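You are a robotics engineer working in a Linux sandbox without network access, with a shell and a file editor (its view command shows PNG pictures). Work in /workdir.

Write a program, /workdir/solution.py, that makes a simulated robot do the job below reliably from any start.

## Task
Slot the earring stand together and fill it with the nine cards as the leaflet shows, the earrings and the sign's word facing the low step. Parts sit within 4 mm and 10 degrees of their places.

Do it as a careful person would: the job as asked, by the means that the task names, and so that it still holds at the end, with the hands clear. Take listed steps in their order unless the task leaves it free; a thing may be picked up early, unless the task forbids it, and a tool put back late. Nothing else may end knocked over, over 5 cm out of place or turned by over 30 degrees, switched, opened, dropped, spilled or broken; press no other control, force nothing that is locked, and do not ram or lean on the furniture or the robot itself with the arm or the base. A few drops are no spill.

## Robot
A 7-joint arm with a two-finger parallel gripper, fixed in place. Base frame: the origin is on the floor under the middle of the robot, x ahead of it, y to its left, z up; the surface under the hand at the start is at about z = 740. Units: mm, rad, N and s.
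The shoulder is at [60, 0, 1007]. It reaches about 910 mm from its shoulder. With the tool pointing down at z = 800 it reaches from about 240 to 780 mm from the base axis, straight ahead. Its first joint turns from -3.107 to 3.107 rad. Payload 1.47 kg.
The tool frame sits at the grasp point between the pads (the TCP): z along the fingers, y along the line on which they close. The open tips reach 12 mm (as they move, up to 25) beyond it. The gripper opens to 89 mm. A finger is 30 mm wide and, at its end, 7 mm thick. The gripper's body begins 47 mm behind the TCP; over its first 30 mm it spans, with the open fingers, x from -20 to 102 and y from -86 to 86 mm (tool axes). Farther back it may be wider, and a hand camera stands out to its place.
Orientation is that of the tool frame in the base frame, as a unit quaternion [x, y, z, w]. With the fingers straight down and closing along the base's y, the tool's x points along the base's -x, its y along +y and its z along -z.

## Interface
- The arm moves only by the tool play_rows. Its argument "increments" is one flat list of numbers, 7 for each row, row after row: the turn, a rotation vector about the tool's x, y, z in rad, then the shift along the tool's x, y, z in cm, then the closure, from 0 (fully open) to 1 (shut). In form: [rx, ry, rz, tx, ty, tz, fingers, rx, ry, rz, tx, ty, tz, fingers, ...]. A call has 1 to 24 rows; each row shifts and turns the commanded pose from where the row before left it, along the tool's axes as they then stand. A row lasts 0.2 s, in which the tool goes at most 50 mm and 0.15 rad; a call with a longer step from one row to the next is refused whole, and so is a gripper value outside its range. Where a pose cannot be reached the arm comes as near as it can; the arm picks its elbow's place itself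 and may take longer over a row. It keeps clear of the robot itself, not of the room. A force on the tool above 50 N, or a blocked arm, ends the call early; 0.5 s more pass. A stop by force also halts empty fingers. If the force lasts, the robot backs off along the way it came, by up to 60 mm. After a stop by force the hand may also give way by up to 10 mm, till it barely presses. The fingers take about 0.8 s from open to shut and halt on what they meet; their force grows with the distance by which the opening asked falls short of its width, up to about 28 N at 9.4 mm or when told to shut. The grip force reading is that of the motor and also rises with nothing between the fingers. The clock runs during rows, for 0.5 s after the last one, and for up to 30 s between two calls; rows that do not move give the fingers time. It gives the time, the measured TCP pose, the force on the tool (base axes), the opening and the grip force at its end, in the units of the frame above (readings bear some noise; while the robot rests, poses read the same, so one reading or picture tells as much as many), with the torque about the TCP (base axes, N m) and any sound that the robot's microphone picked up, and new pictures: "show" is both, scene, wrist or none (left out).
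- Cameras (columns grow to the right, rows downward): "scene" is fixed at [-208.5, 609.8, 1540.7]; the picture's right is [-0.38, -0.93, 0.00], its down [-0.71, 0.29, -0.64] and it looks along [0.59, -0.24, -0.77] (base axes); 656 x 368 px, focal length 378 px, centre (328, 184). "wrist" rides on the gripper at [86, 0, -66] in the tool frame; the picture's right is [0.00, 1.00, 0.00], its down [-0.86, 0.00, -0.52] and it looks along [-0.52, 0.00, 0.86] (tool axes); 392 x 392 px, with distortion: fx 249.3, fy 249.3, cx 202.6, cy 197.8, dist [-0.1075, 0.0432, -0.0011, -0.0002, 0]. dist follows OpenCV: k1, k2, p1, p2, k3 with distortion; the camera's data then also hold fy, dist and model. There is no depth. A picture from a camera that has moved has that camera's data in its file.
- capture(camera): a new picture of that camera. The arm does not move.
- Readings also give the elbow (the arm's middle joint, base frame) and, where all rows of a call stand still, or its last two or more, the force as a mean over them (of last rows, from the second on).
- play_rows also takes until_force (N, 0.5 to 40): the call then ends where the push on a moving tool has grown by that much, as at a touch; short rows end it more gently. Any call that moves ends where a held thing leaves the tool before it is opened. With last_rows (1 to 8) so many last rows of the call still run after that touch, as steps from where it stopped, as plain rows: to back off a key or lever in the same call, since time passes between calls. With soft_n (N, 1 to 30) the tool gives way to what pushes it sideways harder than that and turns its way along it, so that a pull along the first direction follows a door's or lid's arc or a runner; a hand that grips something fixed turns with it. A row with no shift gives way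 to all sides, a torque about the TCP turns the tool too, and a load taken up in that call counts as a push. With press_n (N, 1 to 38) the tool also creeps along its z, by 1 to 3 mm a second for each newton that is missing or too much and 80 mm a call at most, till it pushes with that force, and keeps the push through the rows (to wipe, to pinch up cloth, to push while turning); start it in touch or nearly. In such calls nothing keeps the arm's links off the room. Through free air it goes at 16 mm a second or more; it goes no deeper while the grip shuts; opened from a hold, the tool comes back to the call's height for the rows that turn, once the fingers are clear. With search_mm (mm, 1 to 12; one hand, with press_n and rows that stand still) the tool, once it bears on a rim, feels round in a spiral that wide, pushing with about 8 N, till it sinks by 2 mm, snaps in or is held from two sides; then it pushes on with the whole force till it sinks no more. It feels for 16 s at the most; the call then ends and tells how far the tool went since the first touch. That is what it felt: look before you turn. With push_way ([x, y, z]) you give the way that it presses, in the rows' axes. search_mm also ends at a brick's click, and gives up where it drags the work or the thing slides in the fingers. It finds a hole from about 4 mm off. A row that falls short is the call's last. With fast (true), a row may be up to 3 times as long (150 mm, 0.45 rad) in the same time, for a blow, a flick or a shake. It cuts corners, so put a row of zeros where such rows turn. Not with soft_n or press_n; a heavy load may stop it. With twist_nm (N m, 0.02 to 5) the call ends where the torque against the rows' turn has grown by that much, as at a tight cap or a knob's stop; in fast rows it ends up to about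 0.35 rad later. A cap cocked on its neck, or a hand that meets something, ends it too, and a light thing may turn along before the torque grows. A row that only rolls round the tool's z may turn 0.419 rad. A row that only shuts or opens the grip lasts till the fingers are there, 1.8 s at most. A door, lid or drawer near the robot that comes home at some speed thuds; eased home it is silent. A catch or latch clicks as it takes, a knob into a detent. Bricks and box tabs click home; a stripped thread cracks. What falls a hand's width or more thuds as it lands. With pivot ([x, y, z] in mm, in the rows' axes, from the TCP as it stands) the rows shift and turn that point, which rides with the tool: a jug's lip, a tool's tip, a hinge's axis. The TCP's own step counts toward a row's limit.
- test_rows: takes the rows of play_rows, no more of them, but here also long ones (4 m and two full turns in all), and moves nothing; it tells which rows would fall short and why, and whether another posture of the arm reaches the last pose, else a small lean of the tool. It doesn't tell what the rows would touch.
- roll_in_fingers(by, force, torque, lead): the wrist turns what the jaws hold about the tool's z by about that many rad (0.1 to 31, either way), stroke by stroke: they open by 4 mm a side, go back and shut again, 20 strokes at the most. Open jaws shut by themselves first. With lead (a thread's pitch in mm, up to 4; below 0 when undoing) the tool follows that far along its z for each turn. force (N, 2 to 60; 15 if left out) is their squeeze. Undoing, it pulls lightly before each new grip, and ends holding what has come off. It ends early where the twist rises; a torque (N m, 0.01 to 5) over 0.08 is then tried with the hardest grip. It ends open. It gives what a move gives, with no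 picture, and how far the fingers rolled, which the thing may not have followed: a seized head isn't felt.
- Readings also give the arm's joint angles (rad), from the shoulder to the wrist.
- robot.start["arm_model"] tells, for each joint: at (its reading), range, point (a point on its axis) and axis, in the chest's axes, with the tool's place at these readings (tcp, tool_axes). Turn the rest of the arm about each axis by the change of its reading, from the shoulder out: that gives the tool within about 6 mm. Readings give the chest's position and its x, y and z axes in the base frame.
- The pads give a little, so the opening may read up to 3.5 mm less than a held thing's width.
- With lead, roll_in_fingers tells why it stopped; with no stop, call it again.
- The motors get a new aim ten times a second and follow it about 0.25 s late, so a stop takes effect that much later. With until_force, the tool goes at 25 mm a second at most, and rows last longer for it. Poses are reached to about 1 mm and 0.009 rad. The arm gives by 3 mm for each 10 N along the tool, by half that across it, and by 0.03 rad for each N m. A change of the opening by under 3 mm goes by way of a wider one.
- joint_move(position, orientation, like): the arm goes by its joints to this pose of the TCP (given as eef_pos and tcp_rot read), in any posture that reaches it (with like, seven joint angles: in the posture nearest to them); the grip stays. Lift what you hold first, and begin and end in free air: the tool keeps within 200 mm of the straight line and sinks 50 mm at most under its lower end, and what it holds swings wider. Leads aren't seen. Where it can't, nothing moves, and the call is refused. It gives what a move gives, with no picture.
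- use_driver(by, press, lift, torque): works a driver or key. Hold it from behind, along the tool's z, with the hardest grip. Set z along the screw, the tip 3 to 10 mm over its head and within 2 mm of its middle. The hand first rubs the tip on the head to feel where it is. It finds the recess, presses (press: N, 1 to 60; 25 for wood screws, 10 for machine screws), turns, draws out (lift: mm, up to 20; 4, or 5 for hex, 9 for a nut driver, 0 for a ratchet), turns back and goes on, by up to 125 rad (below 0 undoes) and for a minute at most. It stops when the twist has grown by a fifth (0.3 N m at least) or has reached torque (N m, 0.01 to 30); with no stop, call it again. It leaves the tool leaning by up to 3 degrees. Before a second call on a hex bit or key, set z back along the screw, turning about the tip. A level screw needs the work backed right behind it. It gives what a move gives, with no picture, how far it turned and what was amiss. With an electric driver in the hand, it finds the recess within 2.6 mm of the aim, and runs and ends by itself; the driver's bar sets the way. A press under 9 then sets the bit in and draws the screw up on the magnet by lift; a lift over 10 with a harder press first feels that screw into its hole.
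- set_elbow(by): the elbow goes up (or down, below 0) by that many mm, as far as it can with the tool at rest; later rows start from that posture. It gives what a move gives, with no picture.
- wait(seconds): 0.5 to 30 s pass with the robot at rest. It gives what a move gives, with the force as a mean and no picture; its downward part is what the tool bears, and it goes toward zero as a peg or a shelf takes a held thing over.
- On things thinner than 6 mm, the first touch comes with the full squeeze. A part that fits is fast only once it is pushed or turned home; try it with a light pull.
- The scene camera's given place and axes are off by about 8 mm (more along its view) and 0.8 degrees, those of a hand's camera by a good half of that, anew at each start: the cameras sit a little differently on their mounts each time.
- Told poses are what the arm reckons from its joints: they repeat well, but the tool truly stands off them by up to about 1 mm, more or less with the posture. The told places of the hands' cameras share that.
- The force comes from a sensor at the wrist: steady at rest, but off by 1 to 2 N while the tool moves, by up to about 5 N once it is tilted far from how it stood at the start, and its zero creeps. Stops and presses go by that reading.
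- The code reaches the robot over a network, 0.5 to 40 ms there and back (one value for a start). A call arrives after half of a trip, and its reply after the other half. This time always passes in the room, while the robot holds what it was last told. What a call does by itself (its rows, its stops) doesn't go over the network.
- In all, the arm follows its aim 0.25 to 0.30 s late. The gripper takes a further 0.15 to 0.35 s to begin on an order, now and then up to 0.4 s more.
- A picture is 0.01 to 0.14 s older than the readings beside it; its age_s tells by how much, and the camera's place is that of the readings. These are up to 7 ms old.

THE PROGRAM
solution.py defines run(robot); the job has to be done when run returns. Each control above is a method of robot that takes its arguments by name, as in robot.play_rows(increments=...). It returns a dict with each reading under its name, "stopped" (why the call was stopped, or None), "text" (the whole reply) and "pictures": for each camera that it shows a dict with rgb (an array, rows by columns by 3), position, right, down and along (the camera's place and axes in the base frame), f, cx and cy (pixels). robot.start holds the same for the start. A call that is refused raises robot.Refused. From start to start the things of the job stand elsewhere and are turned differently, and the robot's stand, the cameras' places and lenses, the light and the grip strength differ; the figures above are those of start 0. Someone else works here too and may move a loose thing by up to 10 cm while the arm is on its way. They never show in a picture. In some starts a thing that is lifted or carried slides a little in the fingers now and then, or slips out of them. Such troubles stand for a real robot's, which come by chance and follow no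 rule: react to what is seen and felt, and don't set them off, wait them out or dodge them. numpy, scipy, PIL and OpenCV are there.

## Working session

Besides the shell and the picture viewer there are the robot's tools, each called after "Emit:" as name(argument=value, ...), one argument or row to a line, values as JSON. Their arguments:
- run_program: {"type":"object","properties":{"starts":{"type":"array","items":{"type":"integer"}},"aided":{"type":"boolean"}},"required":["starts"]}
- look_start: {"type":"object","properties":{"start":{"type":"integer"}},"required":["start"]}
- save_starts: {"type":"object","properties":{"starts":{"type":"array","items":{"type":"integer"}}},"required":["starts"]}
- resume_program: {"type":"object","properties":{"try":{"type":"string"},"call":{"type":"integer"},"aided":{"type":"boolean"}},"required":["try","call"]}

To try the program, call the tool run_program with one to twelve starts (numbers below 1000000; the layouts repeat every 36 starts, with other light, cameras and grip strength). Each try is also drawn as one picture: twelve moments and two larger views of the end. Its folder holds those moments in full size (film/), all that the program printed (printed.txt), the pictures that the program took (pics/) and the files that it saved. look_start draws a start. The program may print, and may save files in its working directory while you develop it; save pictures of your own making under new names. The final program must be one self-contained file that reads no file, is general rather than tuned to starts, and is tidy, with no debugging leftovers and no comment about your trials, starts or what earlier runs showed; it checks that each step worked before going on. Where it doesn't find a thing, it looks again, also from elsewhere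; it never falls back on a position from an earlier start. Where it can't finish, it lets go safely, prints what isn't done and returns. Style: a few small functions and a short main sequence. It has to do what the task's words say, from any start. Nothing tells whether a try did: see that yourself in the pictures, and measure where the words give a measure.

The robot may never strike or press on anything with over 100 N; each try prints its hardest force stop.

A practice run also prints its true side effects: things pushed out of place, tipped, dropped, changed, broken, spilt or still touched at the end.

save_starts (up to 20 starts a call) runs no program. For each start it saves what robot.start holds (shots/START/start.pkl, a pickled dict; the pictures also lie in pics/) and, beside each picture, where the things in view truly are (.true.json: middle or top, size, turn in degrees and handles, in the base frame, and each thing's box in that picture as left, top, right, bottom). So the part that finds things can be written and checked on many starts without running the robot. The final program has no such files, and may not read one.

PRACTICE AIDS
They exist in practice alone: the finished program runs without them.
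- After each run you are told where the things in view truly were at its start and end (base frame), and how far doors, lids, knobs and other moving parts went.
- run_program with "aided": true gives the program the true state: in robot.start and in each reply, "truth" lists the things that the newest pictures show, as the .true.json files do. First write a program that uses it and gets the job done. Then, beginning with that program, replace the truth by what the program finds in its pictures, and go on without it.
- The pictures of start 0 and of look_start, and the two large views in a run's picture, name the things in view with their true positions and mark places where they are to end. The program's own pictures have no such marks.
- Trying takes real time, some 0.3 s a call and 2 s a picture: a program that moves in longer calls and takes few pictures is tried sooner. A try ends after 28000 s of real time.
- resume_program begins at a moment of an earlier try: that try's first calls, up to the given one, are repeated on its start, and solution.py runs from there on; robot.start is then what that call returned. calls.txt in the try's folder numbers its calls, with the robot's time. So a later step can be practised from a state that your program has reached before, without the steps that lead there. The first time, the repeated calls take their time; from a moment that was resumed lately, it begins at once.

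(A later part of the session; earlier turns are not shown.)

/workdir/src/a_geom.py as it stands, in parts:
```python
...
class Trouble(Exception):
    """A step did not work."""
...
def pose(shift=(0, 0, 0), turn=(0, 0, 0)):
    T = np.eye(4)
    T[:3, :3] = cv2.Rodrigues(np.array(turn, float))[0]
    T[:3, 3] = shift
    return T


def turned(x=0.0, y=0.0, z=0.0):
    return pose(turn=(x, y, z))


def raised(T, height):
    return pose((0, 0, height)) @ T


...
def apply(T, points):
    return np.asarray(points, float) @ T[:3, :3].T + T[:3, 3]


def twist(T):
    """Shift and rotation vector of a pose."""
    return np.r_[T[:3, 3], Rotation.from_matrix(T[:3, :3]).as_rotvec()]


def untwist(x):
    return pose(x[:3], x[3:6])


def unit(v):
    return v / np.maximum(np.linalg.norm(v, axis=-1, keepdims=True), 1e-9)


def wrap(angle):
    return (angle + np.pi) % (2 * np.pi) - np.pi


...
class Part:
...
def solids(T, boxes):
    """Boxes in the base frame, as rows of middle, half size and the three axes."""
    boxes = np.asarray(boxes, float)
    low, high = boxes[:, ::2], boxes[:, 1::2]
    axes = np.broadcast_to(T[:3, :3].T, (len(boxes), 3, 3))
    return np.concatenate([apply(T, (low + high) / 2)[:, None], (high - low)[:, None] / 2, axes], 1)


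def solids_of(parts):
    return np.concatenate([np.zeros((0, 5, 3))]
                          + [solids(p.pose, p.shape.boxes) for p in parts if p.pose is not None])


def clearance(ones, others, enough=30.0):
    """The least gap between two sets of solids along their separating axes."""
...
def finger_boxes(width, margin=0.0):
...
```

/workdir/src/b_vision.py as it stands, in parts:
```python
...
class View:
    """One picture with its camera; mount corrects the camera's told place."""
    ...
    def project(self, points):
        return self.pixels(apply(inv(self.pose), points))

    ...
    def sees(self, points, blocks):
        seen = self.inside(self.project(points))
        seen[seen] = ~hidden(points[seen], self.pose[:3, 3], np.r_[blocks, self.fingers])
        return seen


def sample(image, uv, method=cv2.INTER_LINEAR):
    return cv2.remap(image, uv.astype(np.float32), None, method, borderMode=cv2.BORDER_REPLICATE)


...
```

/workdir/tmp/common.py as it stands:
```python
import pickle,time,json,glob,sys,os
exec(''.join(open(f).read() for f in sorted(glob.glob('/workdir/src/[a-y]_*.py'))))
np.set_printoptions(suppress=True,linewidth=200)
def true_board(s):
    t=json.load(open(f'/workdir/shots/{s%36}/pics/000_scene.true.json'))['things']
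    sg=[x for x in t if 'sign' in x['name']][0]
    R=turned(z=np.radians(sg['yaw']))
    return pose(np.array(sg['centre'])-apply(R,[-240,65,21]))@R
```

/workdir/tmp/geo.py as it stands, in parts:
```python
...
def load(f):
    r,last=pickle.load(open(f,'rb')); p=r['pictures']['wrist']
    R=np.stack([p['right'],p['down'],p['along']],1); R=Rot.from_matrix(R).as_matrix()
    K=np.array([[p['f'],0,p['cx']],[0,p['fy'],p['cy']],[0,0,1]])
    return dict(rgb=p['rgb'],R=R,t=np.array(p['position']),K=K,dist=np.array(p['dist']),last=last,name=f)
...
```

```bash
cd /workdir; cat > src/c_search.py <<'E'
def ground_map(views, frame, extent, cell, measure, blocks):
    """The mean of measure(view) over a grid in the frame's x-y plane; NaN where nothing sees it."""
    xs, ys = np.arange(*extent[:2], cell), np.arange(*extent[2:], cell)
    points = apply(frame, np.dstack([*np.meshgrid(xs, ys), np.zeros((len(ys), len(xs)))]))
    total = count = 0
    for view in views:
        seen = np.array([view.sees(row, blocks) for row in points])
        total, count = total + seen * sample(measure(view), view.project(points)), count + seen
    return np.where(count > 0, total / np.maximum(count, 1), np.nan).astype(np.float32)


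def best_places(values, extent, cell, pattern, radius, headings, count):
    """Poses in the map's plane at which pattern(x, y) matches the map best, best first."""
    x, y = np.meshgrid(*[np.arange(-(radius // cell), radius // cell + 1) * cell] * 2)
    best, heading = np.full(values.shape, -np.inf, np.float32), np.zeros(values.shape)
    for angle in headings:
        c, s = np.cos(angle), np.sin(angle)
        kernel = pattern(c * x + s * y, c * y - s * x).astype(np.float32)
        merit = cv2.filter2D(np.nan_to_num(values), -1, kernel / np.abs(kernel).sum(),
                             borderType=cv2.BORDER_CONSTANT)
        heading[merit > best] = angle
        best = np.maximum(best, merit)
    rows, cols = np.nonzero(best >= cv2.dilate(best, np.ones((9, 9))))
    order = np.argsort(-best[rows, cols])[:count]
    return [pose((extent[0] + cell * j, extent[2] + cell * i, 0), (0, 0, heading[i, j]))
            for i, j in zip(rows[order], cols[order])]


def board_guesses(views, height):
    """Likely poses of the board: a blue mat with wood round it and the base in its middle."""
    def blueness(view):
        return np.clip(np.log((view.rgb[..., 2] + 10) / (view.rgb[..., 0] + 10)) + 0.2, -0.25, 0.35)

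    def pattern(x, y):
        mat = (abs(x) < 354) & (abs(y + 25) < 149)
        near = (abs(x) < 420) & (y > -215) & (y < 160)
        base = (abs(x) < 110) & (abs(y) < 80)
        cluttered = (abs(x) > 145) & (abs(x) < 345) & ((y < -25) | (abs(x - 245) < 60))
        plus, minus = mat & ~base & ~cluttered, near & ~mat | base
        return plus / plus.sum() - minus / minus.sum()

    level, extent = pose((0, 0, height)), (-700, 1300, -1200, 1200)
    values = ground_map(views, level, extent, 8, blueness, solids_of([]))
    places = best_places(values, extent, 8, pattern, 480, np.radians(np.arange(0, 360, 3)), 30)
    return [level @ T for T in places if T[:2, 1] @ T[:2, 3] > 200][:2]


E
cat > src/d_arm.py <<'E'
# ---------------------------------------------------------------- moving

DOWN = turned(x=np.pi)
OPEN = 89.0
BODY = [(-24, 24, -50, 50, -95, -68), (-38, 38, -52, 52, -150, -95), (-42, 42, -42, 42, -290, -150),
        (68, 104, -16, 16, -88, -47), (30, 80, -8, 8, -125, -70), (-60, -36, -22, 22, -120, -72)]


def hand_solids(tool, width):
    return solids(tool, np.r_[finger_boxes(width), BODY])


class Arm:
    """The robot, with a running estimate of its commanded pose (the aim)."""

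    def __init__(self, robot):
        self.robot, self.closure, self.mount = robot, 0.0, np.eye(4)
        model = robot.start["arm_model"]
        joints = np.array(model["point"])
        self.shoulder = joints[1] + robot.start["chest position"]
        self.span = np.linalg.norm(joints[3] - joints[1]) + np.linalg.norm(joints[5] - joints[3])
        wrist, axis = model["tcp"] - joints[5], np.array(model["axis"][6])
        self.wrist_back, self.wrist_aside = wrist @ axis, np.linalg.norm(np.cross(wrist, axis))
        self.read(robot.start)
        self.aim, self.doubt = self.pose, 100 * self.SCATTER

    SCATTER = np.diag([0.35] * 3 + [0.003] * 3) ** 2

    def read(self, reply):
        self.pose = pose(reply["eef_pos"], Rotation.from_quat(reply["tcp_rot"]).as_rotvec())
        self.width, self.force = reply["gripper_width"], np.array(reply["force"])
        self.reply = reply

    def track(self, goal):
        """Carry the aim on to the goal, and correct it by the measured pose."""
        back = inv(goal) @ self.aim
        carry = np.kron(np.eye(2), back[:3, :3])
        carry[:3, 3:] = np.cross(back[:3, 3], back[:3, :3].T).T
        self.doubt = carry @ self.doubt @ carry.T + 0.02 * self.SCATTER
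        miss = twist(inv(goal) @ self.pose)
        total = self.doubt + self.SCATTER * (1 + self.force @ self.force)
        if self.reply["stopped"] or miss @ inv(total) @ miss > 60:
            self.aim, self.doubt = self.pose, 25 * self.SCATTER
        else:
            gain = self.doubt @ inv(total)
            self.aim, self.doubt = goal @ untwist(gain @ miss), self.doubt - gain @ self.doubt

    def play(self, path, **options):
        """Go through the poses, one row each. False if the arm was stopped or fell short."""
        for first in range(0, len(path), 24):
            poses = [self.aim] + path[first:first + 24]
            steps = [twist(inv(a) @ b) for a, b in zip(poses, poses[1:])]
            rows = [float(v) for s in steps for v in (*s[3:], *s[:3] / 10, self.closure)]
            self.read(self.robot.play_rows(increments=rows, **options))
            self.track(poses[-1])
            miss = twist(inv(poses[-1]) @ self.aim)
            if self.reply["stopped"] or np.linalg.norm(miss[:3]) > 8 or np.linalg.norm(miss[3:]) > 0.025:
                return False
        return True

    def heading(self, tool):
        """The tool's bearing from the shoulder, and how far the camera's side is turned from it."""
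        out = tool[:2, 3] - self.shoulder[:2]
        bearing = np.arctan2(out[1], out[0])
        return bearing, wrap(np.arctan2(tool[1, 0] + tool[0, 1], tool[0, 0] - tool[1, 1]) - bearing)

    def line(self, start, goal, step):
        """Poses along a straight line that turn the way the last joint allows."""
        h0, h1 = (sum(self.heading(T)) for T in (start, goal))
        upright = turned(z=-h0) @ start
        lean = twist(inv(upright) @ turned(z=-h1) @ goal)[3:]
        shift = goal[:3, 3] - start[:3, 3]
        count = int(max(np.linalg.norm(shift) / step, (abs(h1 - h0) + np.linalg.norm(lean)) / 0.12)) + 1
        path = []
        for s in np.arange(1, count + 1) / count:
            path.append(turned(z=h0 + s * (h1 - h0)) @ upright @ pose(turn=s * lean))
            path[-1][:3, 3] = start[:3, 3] + s * shift
        return path

    def move(self, goal, step=15.0, **options):
        return self.play(self.line(self.aim, goal, step) + [goal], **options)

    def grip(self, width):
        self.closure = float(np.clip(1 - width / OPEN, 0, 1))
        self.play([self.aim] * 7)

    def stretch(self, tool):
        """The distance from the shoulder to the wrist at this pose."""
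        axis = tool[:3, 2]
        out = tool[:3, 3] - self.wrist_back * axis - self.shoulder
        return np.hypot(out @ axis, np.linalg.norm(np.cross(out, axis)) - self.wrist_aside)

    def spare_reach(self, tool):
        stretch = self.stretch(tool)
        return min(self.span - stretch, stretch - 170, 200 * (2.75 - abs(self.heading(tool)[1])))

    def within_reach(self, tool):
        """The pose, drawn toward or pushed from the shoulder as far as is needed."""
        for _ in range(40):
            stretch = self.stretch(tool)
            excess = stretch - np.clip(stretch, 190, self.span - 12)
            tool = pose(np.r_[-excess * unit(tool[:2, 3] - self.shoulder[:2]), 0]) @ tool
        return tool

    def look(self):
        picture = self.robot.capture(camera="wrist")["pictures"]["wrist"]
        return View(picture, self.mount, solids(self.pose, finger_boxes(self.width, 1.5)))


E
cat > src/e_bench.py <<'E'
# ---------------------------------------------------------------- the bench

class Bench:
    """What is known of the board and the parts, and the ways to learn more."""

    def __init__(self, robot):
        self.arm = Arm(robot)
        self.board, self.base, self.sign = Part("board", BOARD), Part("base", BASE), Part("sign", SIGN)
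        self.sides = [Part("side", SIDE) for _ in SIDE_HOLDERS]
        self.rails = [Part("rail", RAIL) for _ in SEATS]
        self.cards = [Part("card", CARD) for _ in CARD_HOLDERS]
        self.parts = [self.board, self.base, self.sign, *self.sides, *self.rails, *self.cards]
        self.held = self.hold = None

    def others(self, *parts):
        return solids_of([p for p in self.parts if p not in parts])

    def obstacles(self, *parts):
        """The other parts, the table, and the room behind the board where the leaflet stands."""
        room = [(-900, 900, -400, 600, -60, -BOARD_THICKNESS), (-380, 380, 190, 500, -12, 60),
                (-380, 380, 225, 500, 60, 150), (-380, 380, 270, 500, 150, 270)]
        return np.r_[self.others(*parts), solids(self.board.pose, room)]

    def room(self, tools, width, obstacles, load=None, hold=None):
        """The least gap that the hand and its load keep at these poses."""
        moving = [hand_solids(T, width) for T in tools]
        moving += [solids(T @ hold, load.shape.boxes) for T in tools if load]
        return clearance(np.concatenate(moving), obstacles)

    def travel(self, goal):
        """Go to the goal: up, across and down, as high as the things on the way need."""
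        arm, obstacles, routes = self.arm, self.obstacles(self.held), []
        for lift in (0, 25, 50, 80, 120, 160, 200, 240):
            top = max(arm.aim[2, 3], goal[2, 3]) + lift
            stops = [arm.aim, *(arm.within_reach(raised(T, top - T[2, 3])) for T in (arm.aim, goal)), goal]
            up, across, down = (self.room(arm.line(a, b, 12), arm.width, obstacles, self.held, self.hold)
                                for a, b in zip(stops, stops[1:]))
            routes.append((min(across, 20) + 3 * min(up, down, 4) - lift / 100, stops))
            if across >= 20 and min(up, down) >= 4:
                break
        stops = max(routes, key=lambda route: route[0])[1]
        path = [T for a, b in zip(stops, stops[1:]) for T in arm.line(a, b, 30 if self.held else 40)]
        if not arm.play(path + [goal] * 2):
            raise Trouble("the arm was stopped on its way")

    def over(self, x, y, z, heading, pitch):
        """A tool pose in the board's frame; the camera is on the side that heading (degrees) gives."""
        return self.board.pose @ pose((x, y, z), (0, 0, np.radians(heading))) @ DOWN @ turned(y=pitch)

    def look_from(self, tool):
        self.travel(self.arm.within_reach(tool))
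        return self.arm.look()

    def lay_out(self, board):
        """Expect the parts in the board's holders."""
        self.board.pose, self.base.pose = board, board @ pose((0, 0, 18))
        self.sign.pose = board @ pose((*SIGN_HOLDER, 0))
        for side, (x, y) in zip(self.sides, SIDE_HOLDERS):
            side.pose = board @ pose((x, y, 14), (0, 0, np.pi / 2))
        for card, (x, y) in zip(self.cards, CARD_HOLDERS):
            card.pose = board @ pose((x, y + 0.5, 5), (0.16, 0, 0))


E
cat > tmp/dbg.py <<'E'


import pickle as _pickle
class _Rec:
    def __init__(s, r):
        s._r = r; s.start = r.start; s.Refused = r.Refused; s._f = open('log.pkl', 'wb'); _pickle.dump(('start', {}, r.start), s._f); s.n = 0
    def __getattr__(s, name):
        def call(**kw):
            out = getattr(s._r, name)(**kw); s.n += 1
            _pickle.dump((name, kw, out), s._f); s._f.flush()
            extra = [l for l in out['text'].split('\n') if l.split(':')[0] not in ('time','eef_pos','tcp_rot','force','moment','gripper_width','gripper_force','joint angles','elbow','chest position','chest axes',"joints allow a turn about the tool's z of",'taken')]
            if extra: print('   #', s.n, name, extra)
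            if out.get('truth'): s.truth = out['truth']
            return out
        return call
_run = run
def run(robot):
    np.set_printoptions(suppress=True, linewidth=200)
    _run(_Rec(robot))
E
cat > tmp/survey.py <<'E'
def run(robot):
    b=Bench(robot); a=b.arm
    g=board_guesses([View(robot.start['pictures']['scene'],np.eye(4))],752)
    b.lay_out(g[0])
    for v in [(20,-30,260,180,.3),(30,-20,130,180,.5),(-70,-20,130,180,-.25),(0,-40,140,90,.15),(-20,-20,140,0,.35),(270,-60,250,20,.3),(300,-70,250,160,.45),(-230,-80,200,180,.4)]+[(-250,y-20,100,255,-.2) for y in (-150,-95,-40)]:
        b.look_from(b.over(*v)); print(v,twist(inv(a.aim)@a.pose).round(4),a.reply['joint angles'],a.stretch(a.pose).round(),a.span)
E
cat > tmp/t2.py <<'E'
exec(open('tmp/common.py').read())
for s in range(36):
    d=pickle.load(open(f'shots/{s}/start.pkl','rb')); B=true_board(s); t=time.time()
    g=board_guesses([View(d['pictures']['scene'],np.eye(4))],752)
    print(s,[(twist(inv(B)@T)*[1,1,1,1,1,57])[[0,1,5]].round() for T in g],round(time.time()-t,1))
E
python3 tmp/t2.py; cat src/*.py tmp/survey.py tmp/dbg.py > solution.py
```

```text
0 [array([18.,  5., -0.]), array([-214.,  226.,   90.])] 0.5
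1 [array([-16.,  11.,  -0.]), array([148., 209., -21.])] 0.5
2 [array([-11.,   7.,  -0.]), array([-819.,  431.,  119.])] 0.4
3 [array([17.,  3., -0.]), array([ 441., -149.,  -93.])] 0.4
4 [array([18., 16., -3.]), array([ 176., -187.,   -3.])] 0.4
5 [array([-43.,  -1.,  -0.]), array([ 405., -145.,   -6.])] 0.4
6 [array([-10.,  -1.,  -0.]), array([-157.,  440.,  -15.])] 0.4
7 [array([ 18., -13.,  -0.]), array([222., 122., -39.])] 0.4
8 [array([11.,  9., -0.]), array([198., 185., -30.])] 0.4
9 [array([-5., 22., -0.]), array([-174.,  407.,  -12.])] 0.4
10 [array([ -1., -13.,  -0.]), array([ 95., 468., -27.])] 0.4
11 [array([-32.,   4.,  -0.]), array([-83., 349.,   3.])] 0.4
12 [array([-3., -8., -0.]), array([-201.,  416.,  -45.])] 0.4
13 [array([-1., 10., -0.]), array([157., 202., -30.])] 0.4
14 [array([12., 11., -0.]), array([204., 181., -24.])] 0.4
15 [array([-27.,   9.,  -0.]), array([-67., 354.,  -3.])] 0.4
16 [array([18., -2., -0.]), array([-169.,  399.,  -12.])] 0.5
17 [array([-16., -13.,  -0.]), array([-219.,  394.,   -3.])] 0.4
18 [array([ 2., -7., -0.]), array([-168.,  434.,   -9.])] 0.4
19 [array([ 2., 14., -0.]), array([ 98., 563., -15.])] 0.4
20 [array([22., 10., -3.]), array([ 56., 361.,  -0.])] 0.4
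21 [array([ 5., -2., -0.]), array([-227., -234.,   90.])] 0.4
22 [array([-33.,   8.,  -0.]), array([-248.,  415.,   -6.])] 0.4
23 [array([-17.,   8.,  -0.]), array([453.,   3.,  -0.])] 0.4
24 [array([13.,  4., -3.]), array([268., 779., -45.])] 0.4
25 [array([-14.,  -8.,  -0.]), array([-116.,  388.,  -15.])] 0.4
26 [array([12., -9., -0.]), array([-107.,  167.,   90.])] 0.4
27 [array([ 0., -0., -0.]), array([-232.,  175.,   90.])] 0.4
28 [array([ 7., -1., -0.]), array([-174.,  406.,  -15.])] 0.4
29 [array([ 6., 10., -0.]), array([ 97., 236., -18.])] 0.4
30 [array([-3., -1., -0.]), array([-75., 543.,  87.])] 0.4
31 [array([-27.,   5.,  -0.]), array([-10., 384.,  -9.])] 0.4
32 [array([-12.,  -8.,  -0.]), array([-238.,  399.,   -3.])] 0.4
33 [array([-1., 10., -0.]), array([197., 174., -30.])] 0.4
34 [array([-5.,  9., -0.]), array([-237., -127.,   90.])] 0.4
35 [array([-17.,  -3.,  -0.]), array([-248.,  218.,   90.])] 0.4
```

Emit:
run_program(
  starts=[0,5,6,9,13,14,17,24,28,29,31,35],
  aided=true,
)

```text
start 0: the program ran to its end; ended at 41 s after 23 calls; force stops 0; side effects: none; picture: runs/008_start0/film.png
truly, at the start (base frame, mm): stepped side middle [575.0, 370.0, 847.0], turned -45.0 degrees; stepped side middle [639.0, 306.0, 847.0], turned -45.0 degrees; slotted rail middle [405.0, 197.0, 758.0], turned 143.0 degrees; red disc earring card middle [148.0, 579.0, 786.0], turned -45.0 degrees; teal disc earring card middle [231.0, 574.0, 786.0], turned -45.0 degrees; yellow disc earring card middle [65.0, 584.0, 786.0], turned -45.0 degrees; slotted rail middle [494.0, 226.0, 761.0], turned -45.0 degrees; teal drop earring card middle [143.0, 662.0, 786.0], turned -45.0 degrees; yellow drop earring card middle [153.0, 496.0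, 786.0], turned -45.0 degrees; red drop earring card middle [192.0, 535.0, 786.0], turned -45.0 degrees; slotted rail middle [529.0, 387.0, 761.0], turned 35.0 degrees; yellow bar earring card middle [109.0, 540.0, 786.0], turned -45.0 degrees; red bar earring card middle [104.0, 623.0, 786.0], turned -45.0 degrees; teal bar earring card middle [187.0, 618.0, 786.0], turned -45.0 degrees; earrings sign middle [272.0, 689.0, 773.0], turned -45.0 degrees; earring stand base middle [396.0, 474.0, 761.0], turned -45.0 degrees
truly, at the end (base frame, mm): stepped side middle [575.0, 370.0, 847.0], turned -45.0 degrees; stepped side middle [639.0, 306.0, 847.0], turned -45.0 degrees; slotted rail middle [405.0, 197.0, 758.0], turned 143.0 degrees; red disc earring card middle [148.0, 579.0, 786.0], turned -45.0 degrees; teal disc earring card middle [231.0, 574.0, 786.0], turned -45.0 degrees; yellow disc earring card middle [65.0, 584.0, 786.0], turned -45.0 degrees; slotted rail middle [494.0, 226.0, 761.0], turned -45.0 degrees; teal drop earring card middle [143.0, 662.0, 786.0], turned -45.0 degrees; yellow drop earring card middle [153.0, 496.0, 786.0], turned -45.0 degrees; red drop earring card middle [192.0, 535.0, 786.0], turned -45.0 degrees; slotted rail middle [529.0, 387.0, 761.0], turned 35.0 degrees; yellow bar earring card middle [109.0, 540.0, 786.0], turned -45.0 degrees; red bar earring card middle [104.0, 623.0, 786.0], turned -45.0 degrees; teal bar earring card middle [187.0, 618.0, 786.0], turned -45.0 degrees; earrings sign middle [272.0, 689.0, 773.0], turned -45.0 degrees; earring stand board middle [378.0, 456.0, 753.0], turned -45.0 degrees
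   # 1 play_rows ['mean force: [0.39, 0.4, -0.35]']
(20, -30, 260, 180, 0.3) [-0.0037  0.0018  0.0088 -0.0001  0.0002 -0.0001] [1.627, 0.421, -1.061, 1.607, 0.668, 1.422, -1.899] 528.0 648.8749675262435
   # 3 play_rows ['mean force: [0.08, 0.52, -0.52]']
(30, -20, 130, 180, 0.5) [ 0.0113 -0.3286  0.0448 -0.     -0.0006  0.0019] [1.422, 0.609, -0.911, 1.745, 1.0, 1.326, -2.199] 494.0 648.8749675262435
   # 5 play_rows ['mean force: [0.07, 0.36, -0.22]']
(-70, -20, 130, 180, -0.25) [-0.2993 -0.0713 -0.3393 -0.0014 -0.0011  0.0005] [1.943, 0.833, -1.112, 1.593, 0.515, 1.204, -1.585] 533.0 648.8749675262435
   # 7 play_rows ['mean force: [0.29, 0.35, -0.07]']
(0, -40, 140, 90, 0.15) [ 0.0092  0.4106 -0.1469 -0.0006 -0.0007 -0.0007] [2.126, 0.833, -1.436, 1.958, 0.967, 1.08, -0.473] 447.0 648.8749675262435
   # 9 play_rows ['mean force: [0.17, 0.32, -0.24]']
(-20, -20, 140, 0, 0.35) [-0.2003 -0.2306  0.1586 -0.0041  0.0038 -0.0022] [2.037, 1.255, -1.559, 1.585, 0.916, 1.445, 1.264] 528.0 648.8749675262435
   # 11 play_rows ['mean force: [0.42, 0.08, -0.21]']
(270, -60, 250, 20, 0.3) [ 0.1504 -0.2089  0.0871 -0.0021 -0.0025  0.0023] [1.738, 0.895, -1.667, 1.808, 0.782, 1.22, 0.384] 485.0 648.8749675262435
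(300, -70, 250, 160, 0.45) [-0.0779  0.1294  0.1031  0.0011  0.0004  0.0033] [0.923, 0.508, -0.97, 1.51, 0.81, 1.583, -2.128] 542.0 648.8749675262435
   # 16 play_rows ['mean force: [0.0, 0.57, -0.42]']
(-230, -80, 200, 180, 0.4) [-0.0268  0.2556  0.629   0.0003  0.0021  0.0014] [1.819, 0.354, -0.682, 1.782, 0.703, 1.03, -1.527] 493.0 648.8749675262435
   # 18 play_rows ['mean force: [0.06, 0.65, -0.48]']
(-250, -170, 100, 255, -0.2) [-0.0673 -0.0937 -0.1189 -0.0018 -0.0016 -0.0007] [2.059, 0.298, -0.565, 2.112, -0.016, 0.663, -2.129] 427.0 648.8749675262435
   # 20 play_rows ['mean force: [-0.08, 0.25, 0.07]']
(-250, -115, 100, 255, -0.2) [ 0.4412 -0.1504  0.4175 -0.0021 -0.0015 -0.0004] [1.958, 0.435, -0.552, 1.939, 0.096, 0.707, -2.272] 467.0 648.8749675262435
   # 22 play_rows ['mean force: [0.01, 0.51, 0.06]']
(-250, -60, 100, 255, -0.2) [ 0.2642  0.4239 -0.1888 -0.0004  0.0007 -0.0007] [1.82, 0.569, -0.499, 1.726, 0.152, 0.782, -2.36] 512.0 648.8749675262435

start 5: the program crashed; ended at 35 s after 18 calls; force stops 0; side effects: none; picture: runs/008_start5/film.png
truly, at the start (base frame, mm): stepped side middle [618.0, 5.0, 847.0], turned -90.0 degrees; stepped side middle [618.0, -85.0, 847.0], turned -90.0 degrees; slotted rail middle [380.0, 59.0, 760.0], turned -99.0 degrees; red disc earring card middle [464.0, 455.0, 786.0], turned -90.0 degrees; teal disc earring card middle [519.0, 393.0, 786.0], turned -90.0 degrees; yellow disc earring card middle [409.0, 517.0, 786.0], turned -90.0 degrees; slotted rail middle [483.0, -145.0, 761.0], turned 175.0 degrees; teal drop earring card middle [519.0, 517.0, 786.0], turned -90.0 degrees; yellow drop earring card middle [409.0, 393.0, 786.0], turned -90.0 degrees; red drop earring card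 middle [464.0, 393.0, 786.0], turned -90.0 degrees; slotted rail middle [684.0, 245.0, 761.0], turned 91.0 degrees; yellow bar earring card middle [409.0, 455.0, 786.0], turned -90.0 degrees; red bar earring card middle [464.0, 517.0, 786.0], turned -90.0 degrees; teal bar earring card middle [519.0, 455.0, 786.0], turned -90.0 degrees; earrings sign middle [630.0, 445.0, 773.0], turned -90.0 degrees; earring stand board middle [540.0, 205.0, 753.0], turned -90.0 degrees
truly, at the end (base frame, mm): stepped side middle [618.0, 5.0, 847.0], turned -90.0 degrees; stepped side middle [618.0, -85.0, 847.0], turned -90.0 degrees; slotted rail middle [380.0, 59.0, 760.0], turned -99.0 degrees; red disc earring card middle [464.0, 455.0, 786.0], turned -90.0 degrees; teal disc earring card middle [519.0, 393.0, 786.0], turned -90.0 degrees; yellow disc earring card middle [409.0, 517.0, 786.0], turned -90.0 degrees; slotted rail middle [483.0, -145.0, 761.0], turned 175.0 degrees; teal drop earring card middle [519.0, 517.0, 786.0], turned -90.0 degrees; yellow drop earring card middle [409.0, 393.0, 786.0], turned -90.0 degrees; red drop earring card middle [464.0, 393.0, 786.0], turned -90.0 degrees; slotted rail middle [684.0, 245.0, 761.0], turned 91.0 degrees; yellow bar earring card middle [409.0, 455.0, 786.0], turned -90.0 degrees; red bar earring card middle [464.0, 517.0, 786.0], turned -90.0 degrees; teal bar earring card middle [519.0, 455.0, 786.0], turned -90.0 degrees; earrings sign middle [630.0, 445.0, 773.0], turned -90.0 degrees; earring stand board middle [540.0, 205.0, 753.0], turned -90.0 degrees
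 -30, 260, 180, 0.3) [-0.0074 -0.0018  0.0076 -0.0001 -0.0001 -0.0001] [0.513, 0.084, -0.185, 1.859, 0.332, 1.124, -1.375] 483.0 648.8747158264531
   # 3 play_rows ['mean force: [0.38, 0.17, -0.36]']
(30, -20, 130, 180, 0.5) [ 0.1618 -0.2072 -0.2851 -0.0022 -0.0013 -0.0002] [0.426, 0.236, -0.164, 2.072, 0.728, 0.834, -1.803] 426.0 648.8747158264531
   # 5 play_rows ['mean force: [-0.03, 0.05, -0.13]']
(-70, -20, 130, 180, -0.25) [ 0.0037  0.1066 -0.3824  0.0001  0.0036 -0.0003] [0.883, 0.579, -0.298, 1.501, -0.038, 1.225, -0.935] 554.0 648.8747158264531
   # 7 play_rows ['mean force: [0.13, 0.15, -0.14]']
(0, -40, 140, 90, 0.15) [ 0.3978 -0.3745 -0.1443  0.0002 -0.0046 -0.0046] [1.068, 0.223, -0.579, 2.072, 0.075, 0.756, 0.452] 437.0 648.8747158264531
   # 9 play_rows ['mean force: [0.05, 0.0, -0.27]']
(-20, -20, 140, 0, 0.35) [-0.268  -0.0069 -0.3324  0.0016 -0.0036 -0.0031] [1.23, 0.644, -0.798, 1.58, 0.148, 1.258, 2.012] 540.0 648.8747158264531
   # 11 play_rows ['mean force: [0.18, -0.42, -0.23]']
(270, -60, 250, 20, 0.3) [-0.3196 -0.125  -0.0517  0.0017  0.0012  0.0059] [1.232, -0.351, -1.018, 2.138, -0.639, 1.23, 1.696] 411.0 648.8747158264531
(300, -70, 250, 160, 0.45) [ 0.2421 -0.0946  0.2221 -0.0017 -0.0008  0.0003] [1.436, -1.321, -1.166, 2.117, -0.85, 1.426, -0.707] 409.0 648.8747158264531
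   # 16 play_rows ['mean force: [0.01, 0.45, -0.31]']
(-230, -80, 200, 180, 0.4) [-0.2193  0.0435  0.1044 -0.0024  0.0018 -0.0005] [2.916, -1.014, -1.693, 1.632, -0.913, 1.045, -0.274] 519.0 648.8747158264531
   # 18 play_rows ['out of reach, approached as far as the arm can: row 6 (row 6: joint 1 at its end (1 is at the shoulder); short by 5.0 mm and 0.087 rad)']
Traceback (most recent call last):
  File "solution.py", line 597, in run
    _run(_Rec(robot))
    ~~~~^^^^^^^^^^^^^
  File "solution.py", line 578, in run
    b.look_from(b.over(*v)); print(v,twist(inv(a.aim)@a.pose).round(4),a.reply['joint angles'],a.stretch(a.pose).round(),a.span)
    ~~~~~~~~~~~^^^^^^^^^^^^
  File "solution.py", line 560, in look_from
    self.travel(self.arm.within_reach(tool))
    ~~~~~~~~~~~^^^^^^^^^^^^^^^^^^^^^^^^^^^^^
  File "solution.py", line 553, in travel
    raise Trouble("the arm was stopped on its way")
<run_path>.Trouble: the arm was stopped on its way

start 6: the program crashed; ended at 32 s after 16 calls; force stops 0; side effects: none; picture: runs/008_start6/film.png
truly, at the start (base frame, mm): stepped side middle [575.0, 370.0, 847.0], turned -45.0 degrees; stepped side middle [639.0, 306.0, 847.0], turned -45.0 degrees; slotted rail middle [434.0, 154.0, 749.0], turned 134.0 degrees; red disc earring card middle [148.0, 579.0, 786.0], turned -45.0 degrees; teal disc earring card middle [231.0, 574.0, 786.0], turned -45.0 degrees; yellow disc earring card middle [65.0, 584.0, 786.0], turned -45.0 degrees; slotted rail middle [519.0, 189.0, 761.0], turned 138.0 degrees; teal drop earring card middle [143.0, 662.0, 786.0], turned -45.0 degrees; yellow drop earring card middle [153.0, 496.0, 786.0], turned -45.0 degrees; red drop earring card middle [192.0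, 535.0, 786.0], turned -45.0 degrees; slotted rail middle [596.0, 334.0, 761.0], turned 40.0 degrees; yellow bar earring card middle [109.0, 540.0, 786.0], turned -45.0 degrees; red bar earring card middle [104.0, 623.0, 786.0], turned -45.0 degrees; teal bar earring card middle [187.0, 618.0, 786.0], turned -45.0 degrees; earrings sign middle [272.0, 689.0, 773.0], turned -45.0 degrees
truly, at the end (base frame, mm): stepped side middle [575.0, 370.0, 847.0], turned -45.0 degrees; stepped side middle [639.0, 306.0, 847.0], turned -45.0 degrees; slotted rail middle [434.0, 154.0, 749.0], turned 134.0 degrees; red disc earring card middle [148.0, 579.0, 786.0], turned -45.0 degrees; teal disc earring card middle [231.0, 574.0, 786.0], turned -45.0 degrees; yellow disc earring card middle [65.0, 584.0, 786.0], turned -45.0 degrees; slotted rail middle [519.0, 189.0, 761.0], turned 138.0 degrees; teal drop earring card middle [143.0, 662.0, 786.0], turned -45.0 degrees; yellow drop earring card middle [153.0, 496.0, 786.0], turned -45.0 degrees; red drop earring card middle [192.0, 535.0, 786.0], turned -45.0 degrees; slotted rail middle [596.0, 334.0, 761.0], turned 40.0 degrees; yellow bar earring card middle [109.0, 540.0, 786.0], turned -45.0 degrees; red bar earring card middle [104.0, 623.0, 786.0], turned -45.0 degrees; teal bar earring card middle [187.0, 618.0, 786.0], turned -45.0 degrees; earrings sign middle [272.0, 689.0, 773.0], turned -45.0 degrees; earring stand base middle [396.0, 474.0, 761.0], turned -45.0 degrees
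   # 1 play_rows ['mean force: [0.38, 0.34, 0.85]']
(20, -30, 260, 180, 0.3) [-0.0143  0.0034  0.003  -0.0001 -0.0001 -0.0003] [1.258, 0.251, -0.496, 1.655, 0.436, 1.293, -1.709] 523.0 648.7609698455642
   # 3 play_rows ['mean force: [0.43, 0.69, 0.72]']
(30, -20, 130, 180, 0.5) [ 0.3137 -0.2441  0.0168 -0.0005  0.0006  0.    ] [1.129, 0.433, -0.442, 1.808, 0.775, 1.122, -2.049] 485.0 648.7609698455642
   # 5 play_rows ['mean force: [0.01, -0.26, -0.42]']
(-70, -20, 130, 180, -0.25) [-0.1279 -0.2407 -0.0899  0.0021 -0.0021  0.0021] [1.649, 0.597, -0.599, 1.581, 0.093, 1.141, -1.274] 540.0 648.7609698455642
   # 7 play_rows ['mean force: [0.27, -0.01, 0.31]']
(0, -40, 140, 90, 0.15) [-0.2654  0.032  -0.1011 -0.0034  0.0017 -0.001 ] [1.852, 0.353, -0.916, 2.021, 0.353, 0.778, -0.037] 446.0 648.7609698455642
   # 9 play_rows ['mean force: [-0.11, -0.37, -0.42]']
(-20, -20, 140, 0, 0.35) [-0.1331 -0.1361  0.1983  0.0046  0.0001 -0.0005] [1.998, 0.867, -1.189, 1.62, 0.471, 1.216, 1.553] 529.0 648.7609698455642
   # 11 play_rows ['mean force: [0.4, -0.28, -0.34]']
(270, -60, 250, 20, 0.3) [ 0.3742  0.1651 -0.3142 -0.0005 -0.0005 -0.    ] [1.864, 0.408, -1.463, 1.904, 0.206, 1.002, 0.792] 474.0 648.7609698455642
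(300, -70, 250, 160, 0.45) [ 0.0963  0.054  -0.4075 -0.0026  0.0012  0.0027] [2.498, -0.445, -2.066, 1.676, 0.063, 1.262, -1.632] 522.0 648.7609698455642
   # 16 play_rows ['out of reach, approached as far as the arm can: row 14 (row 14: joint 1 at its end (1 is at the shoulder); short by 37.0 mm and 0.035 rad)']
Traceback (most recent call last):
  File "solution.py", line 597, in run
    _run(_Rec(robot))
    ~~~~^^^^^^^^^^^^^
  File "solution.py", line 578, in run
    b.look_from(b.over(*v)); print(v,twist(inv(a.aim)@a.pose).round(4),a.reply['joint angles'],a.stretch(a.pose).round(),a.span)
    ~~~~~~~~~~~^^^^^^^^^^^^
  File "solution.py", line 560, in look_from
    self.travel(self.arm.within_reach(tool))
    ~~~~~~~~~~~^^^^^^^^^^^^^^^^^^^^^^^^^^^^^
  File "solution.py", line 553, in travel
    raise Trouble("the arm was stopped on its way")
<run_path>.Trouble: the arm was stopped on its way

start 9: the program ran to its end; ended at 41 s after 23 calls; force stops 0; side effects: none; picture: runs/008_start9/film.png
truly, at the start (base frame, mm): stepped side middle [610.0, 405.0, 847.0], turned -45.0 degrees; stepped side middle [674.0, 342.0, 847.0], turned -45.0 degrees; slotted rail middle [491.0, 223.0, 761.0], turned -45.0 degrees; red disc earring card middle [183.0, 615.0, 786.0], turned -45.0 degrees; teal disc earring card middle [266.0, 610.0, 786.0], turned -45.0 degrees; slotted rail middle [595.0, 205.0, 761.0], turned 131.0 degrees; teal drop earring card middle [178.0, 697.0, 786.0], turned -45.0 degrees; yellow drop earring card middle [188.0, 532.0, 786.0], turned -45.0 degrees; red drop earring card middle [227.0, 571.0, 786.0], turned -45.0 degrees; slotted rail middle [680.0, 392.0, 761.0], turned 43.0 degrees; yellow bar earring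 card middle [144.0, 576.0, 786.0], turned -45.0 degrees; red bar earring card middle [139.0, 658.0, 786.0], turned -45.0 degrees; teal bar earring card middle [222.0, 653.0, 786.0], turned -45.0 degrees; earrings sign middle [308.0, 725.0, 773.0], turned -45.0 degrees
truly, at the end (base frame, mm): stepped side middle [610.0, 405.0, 847.0], turned -45.0 degrees; stepped side middle [674.0, 342.0, 847.0], turned -45.0 degrees; slotted rail middle [491.0, 223.0, 761.0], turned -45.0 degrees; red disc earring card middle [183.0, 615.0, 786.0], turned -45.0 degrees; teal disc earring card middle [266.0, 610.0, 786.0], turned -45.0 degrees; slotted rail middle [595.0, 205.0, 761.0], turned 131.0 degrees; teal drop earring card middle [178.0, 697.0, 786.0], turned -45.0 degrees; yellow drop earring card middle [188.0, 532.0, 786.0], turned -45.0 degrees; red drop earring card middle [227.0, 571.0, 786.0], turned -45.0 degrees; slotted rail middle [680.0, 392.0, 761.0], turned 43.0 degrees; yellow bar earring card middle [144.0, 576.0, 786.0], turned -45.0 degrees; red bar earring card middle [139.0, 658.0, 786.0], turned -45.0 degrees; teal bar earring card middle [222.0, 653.0, 786.0], turned -45.0 degrees; earrings sign middle [308.0, 725.0, 773.0], turned -45.0 degrees; earring stand board middle [414.0, 491.0, 753.0], turned -45.0 degrees; earring stand base middle [431.0, 509.0, 761.0], turned -45.0 degrees
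   # 1 play_rows ['mean force: [0.31, 0.09, -0.29]']
(20, -30, 260, 180, 0.3) [ 0.0031 -0.0046  0.0221 -0.0006  0.0003  0.0001] [1.089, 0.538, -0.417, 1.248, 0.515, 1.433, -1.714] 588.0 648.8644522731036
   # 3 play_rows ['mean force: [0.39, 0.24, -0.38]']
(30, -20, 130, 180, 0.5) [ 0.0933 -0.1456 -0.1782  0.0015 -0.0026  0.0001] [0.984, 0.668, -0.347, 1.429, 0.757, 1.237, -1.972] 559.0 648.8644522731036
   # 5 play_rows ['mean force: [-0.03, 0.02, -0.12]']
(-70, -20, 130, 180, -0.25) [-0.1631 -0.1142  0.3181  0.0013  0.0035 -0.0009] [1.457, 0.846, -0.548, 1.155, 0.171, 1.293, -1.351] 603.0 648.8644522731036
   # 7 play_rows ['mean force: [0.23, 0.04, -0.18]']
(0, -40, 140, 90, 0.15) [-0.1567  0.1955 -0.3822  0.     -0.002  -0.0021] [1.656, 0.62, -0.862, 1.681, 0.55, 0.942, -0.168] 516.0 648.8644522731036
   # 9 play_rows ['mean force: [-0.16, 0.05, -0.22]']
(-20, -20, 140, 0, 0.35) [-0.2156  0.0089 -0.0817  0.0001  0.0019  0.0002] [1.709, 1.061, -1.14, 1.192, 0.574, 1.386, 1.531] 596.0 648.8644522731036
   # 11 play_rows ['mean force: [0.15, 0.01, -0.09]']
(270, -60, 250, 20, 0.3) [ 0.2109 -0.17    0.1648  0.0011 -0.0014  0.0044] [1.508, 0.691, -1.265, 1.559, 0.478, 1.148, 0.679] 540.0 648.8644522731036
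(300, -70, 250, 160, 0.45) [-0.0927  0.0654  0.2094 -0.0029 -0.0009 -0.    ] [0.693, 0.581, -0.609, 1.276, 0.749, 1.539, -1.953] 582.0 648.8644522731036
   # 16 play_rows ['mean force: [0.25, 0.16, -0.53]']
(-230, -80, 200, 180, 0.4) [ 0.1514 -0.1397 -0.1987  0.0007  0.0019  0.0007] [1.468, 0.552, -0.356, 1.429, 0.628, 1.11, -1.445] 560.0 648.8644522731036
   # 18 play_rows ['mean force: [-0.01, 0.38, -0.48]']
(-250, -170, 100, 255, -0.2) [ 0.2306  0.5131  0.0215  0.0023 -0.0023 -0.0013] [1.73, 0.468, -0.291, 1.822, -0.052, 0.752, -2.154] 493.0 648.8644522731036
   # 20 play_rows ['mean force: [0.04, 0.31, -0.14]']
(-250, -115, 100, 255, -0.2) [-0.1129  0.6806  0.1164  0.0005 -0.0026 -0.0011] [1.63, 0.604, -0.264, 1.606, -0.014, 0.822, -2.236] 535.0 648.8644522731036
   # 22 play_rows ['mean force: [0.13, 0.35, -0.13]']
(-250, -60, 100, 255, -0.2) [-0.0681 -0.3475 -0.3128  0.0022 -0.0022 -0.0012] [1.555, 0.763, -0.267, 1.342, 0.038, 0.92, -2.314] 579.0 648.8644522731036

start 13: the program crashed; ended at 31 s after 16 calls; force stops 0; side effects: none; picture: runs/008_start13/film.png
truly, at the start (base frame, mm): stepped side middle [504.0, 441.0, 847.0], turned -45.0 degrees; stepped side middle [568.0, 377.0, 847.0], turned -45.0 degrees; slotted rail middle [354.0, 272.0, 761.0], turned 147.0 degrees; red disc earring card middle [77.0, 650.0, 786.0], turned -45.0 degrees; teal disc earring card middle [160.0, 645.0, 786.0], turned -45.0 degrees; yellow disc earring card middle [-5.0, 655.0, 786.0], turned -45.0 degrees; slotted rail middle [424.0, 296.0, 761.0], turned -45.0 degrees; teal drop earring card middle [72.0, 733.0, 786.0], turned -45.0 degrees; yellow drop earring card middle [82.0, 567.0, 786.0], turned -45.0 degrees; red drop earring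 card middle [121.0, 606.0, 786.0], turned -45.0 degrees; slotted rail middle [682.0, 358.0, 752.0], turned 43.0 degrees; yellow bar earring card middle [38.0, 611.0, 786.0], turned -45.0 degrees; red bar earring card middle [33.0, 694.0, 786.0], turned -45.0 degrees; teal bar earring card middle [116.0, 689.0, 786.0], turned -45.0 degrees; earrings sign middle [202.0, 760.0, 773.0], turned -45.0 degrees; earring stand base middle [325.0, 544.0, 761.0], turned -45.0 degrees
truly, at the end (base frame, mm): stepped side middle [504.0, 441.0, 847.0], turned -45.0 degrees; stepped side middle [568.0, 377.0, 847.0], turned -45.0 degrees; slotted rail middle [354.0, 272.0, 761.0], turned 147.0 degrees; red disc earring card middle [77.0, 650.0, 786.0], turned -45.0 degrees; teal disc earring card middle [160.0, 645.0, 786.0], turned -45.0 degrees; yellow disc earring card middle [-5.0, 655.0, 786.0], turned -45.0 degrees; slotted rail middle [424.0, 296.0, 761.0], turned -45.0 degrees; teal drop earring card middle [72.0, 733.0, 786.0], turned -45.0 degrees; yellow drop earring card middle [82.0, 567.0, 786.0], turned -45.0 degrees; red drop earring card middle [121.0, 606.0, 786.0], turned -45.0 degrees; slotted rail middle [682.0, 358.0, 752.0], turned 43.0 degrees; yellow bar earring card middle [38.0, 611.0, 786.0], turned -45.0 degrees; red bar earring card middle [33.0, 694.0, 786.0], turned -45.0 degrees; teal bar earring card middle [116.0, 689.0, 786.0], turned -45.0 degrees; earrings sign middle [202.0, 760.0, 773.0], turned -45.0 degrees; earring stand base middle [325.0, 544.0, 761.0], turned -45.0 degrees
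   # 1 play_rows ['mean force: [0.22, 0.28, -0.26]']
(20, -30, 260, 180, 0.3) [-0.0061  0.0007  0.0123 -0.0002  0.0002 -0.0001] [0.89, 0.3, 0.115, 1.573, 0.279, 1.218, -1.449] 540.0 648.7381616012411
   # 3 play_rows ['mean force: [0.39, 0.43, -0.07]']
(30, -20, 130, 180, 0.5) [-0.0197  0.0742 -0.0013  0.0016 -0.0038  0.0014] [0.817, 0.443, 0.12, 1.772, 0.55, 0.939, -1.765] 497.0 648.7381616012411
   # 5 play_rows ['mean force: [0.22, 0.32, 0.2]']
(-70, -20, 130, 180, -0.25) [ 0.021  -0.0337 -0.2554  0.0022 -0.001   0.003 ] [1.356, 0.717, -0.073, 1.253, -0.176, 1.304, -0.995] 590.0 648.7381616012411
   # 7 play_rows ['mean force: [-0.03, 0.28, 0.25]']
(0, -40, 140, 90, 0.15) [ 0.128  -0.1045 -0.2733 -0.0015  0.0007  0.0011] [1.44, 0.351, -0.318, 1.869, 0.072, 0.796, 0.318] 483.0 648.7381616012411
   # 9 play_rows ['mean force: [0.06, 0.36, -0.05]']
(-20, -20, 140, 0, 0.35) [ 0.1013  0.0126 -0.2965  0.001  -0.0002  0.0003] [1.689, 0.738, -0.62, 1.349, 0.082, 1.293, 1.932] 578.0 648.7381616012411
   # 11 play_rows ['mean force: [0.23, 0.13, -0.08]']
(270, -60, 250, 20, 0.3) [ 0.3196 -0.1301 -0.1403 -0.0008  0.0018  0.0024] [1.518, 0.119, -0.799, 1.888, -0.222, 1.059, 1.264] 477.0 648.7381616012411
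(300, -70, 250, 160, 0.45) [ 0.0699  0.2712 -0.2481  0.0017  0.0033 -0.0005] [2.4, -0.473, -1.784, 1.822, -0.014, 1.147, -1.429] 492.0 648.7381616012411
   # 16 play_rows ['out of reach, approached as far as the arm can: row 11 (row 11: joint 1 at its end (1 is at the shoulder); short by 25.0 mm and 0.017 rad)']
Traceback (most recent call last):
  File "solution.py", line 597, in run
    _run(_Rec(robot))
    ~~~~^^^^^^^^^^^^^
  File "solution.py", line 578, in run
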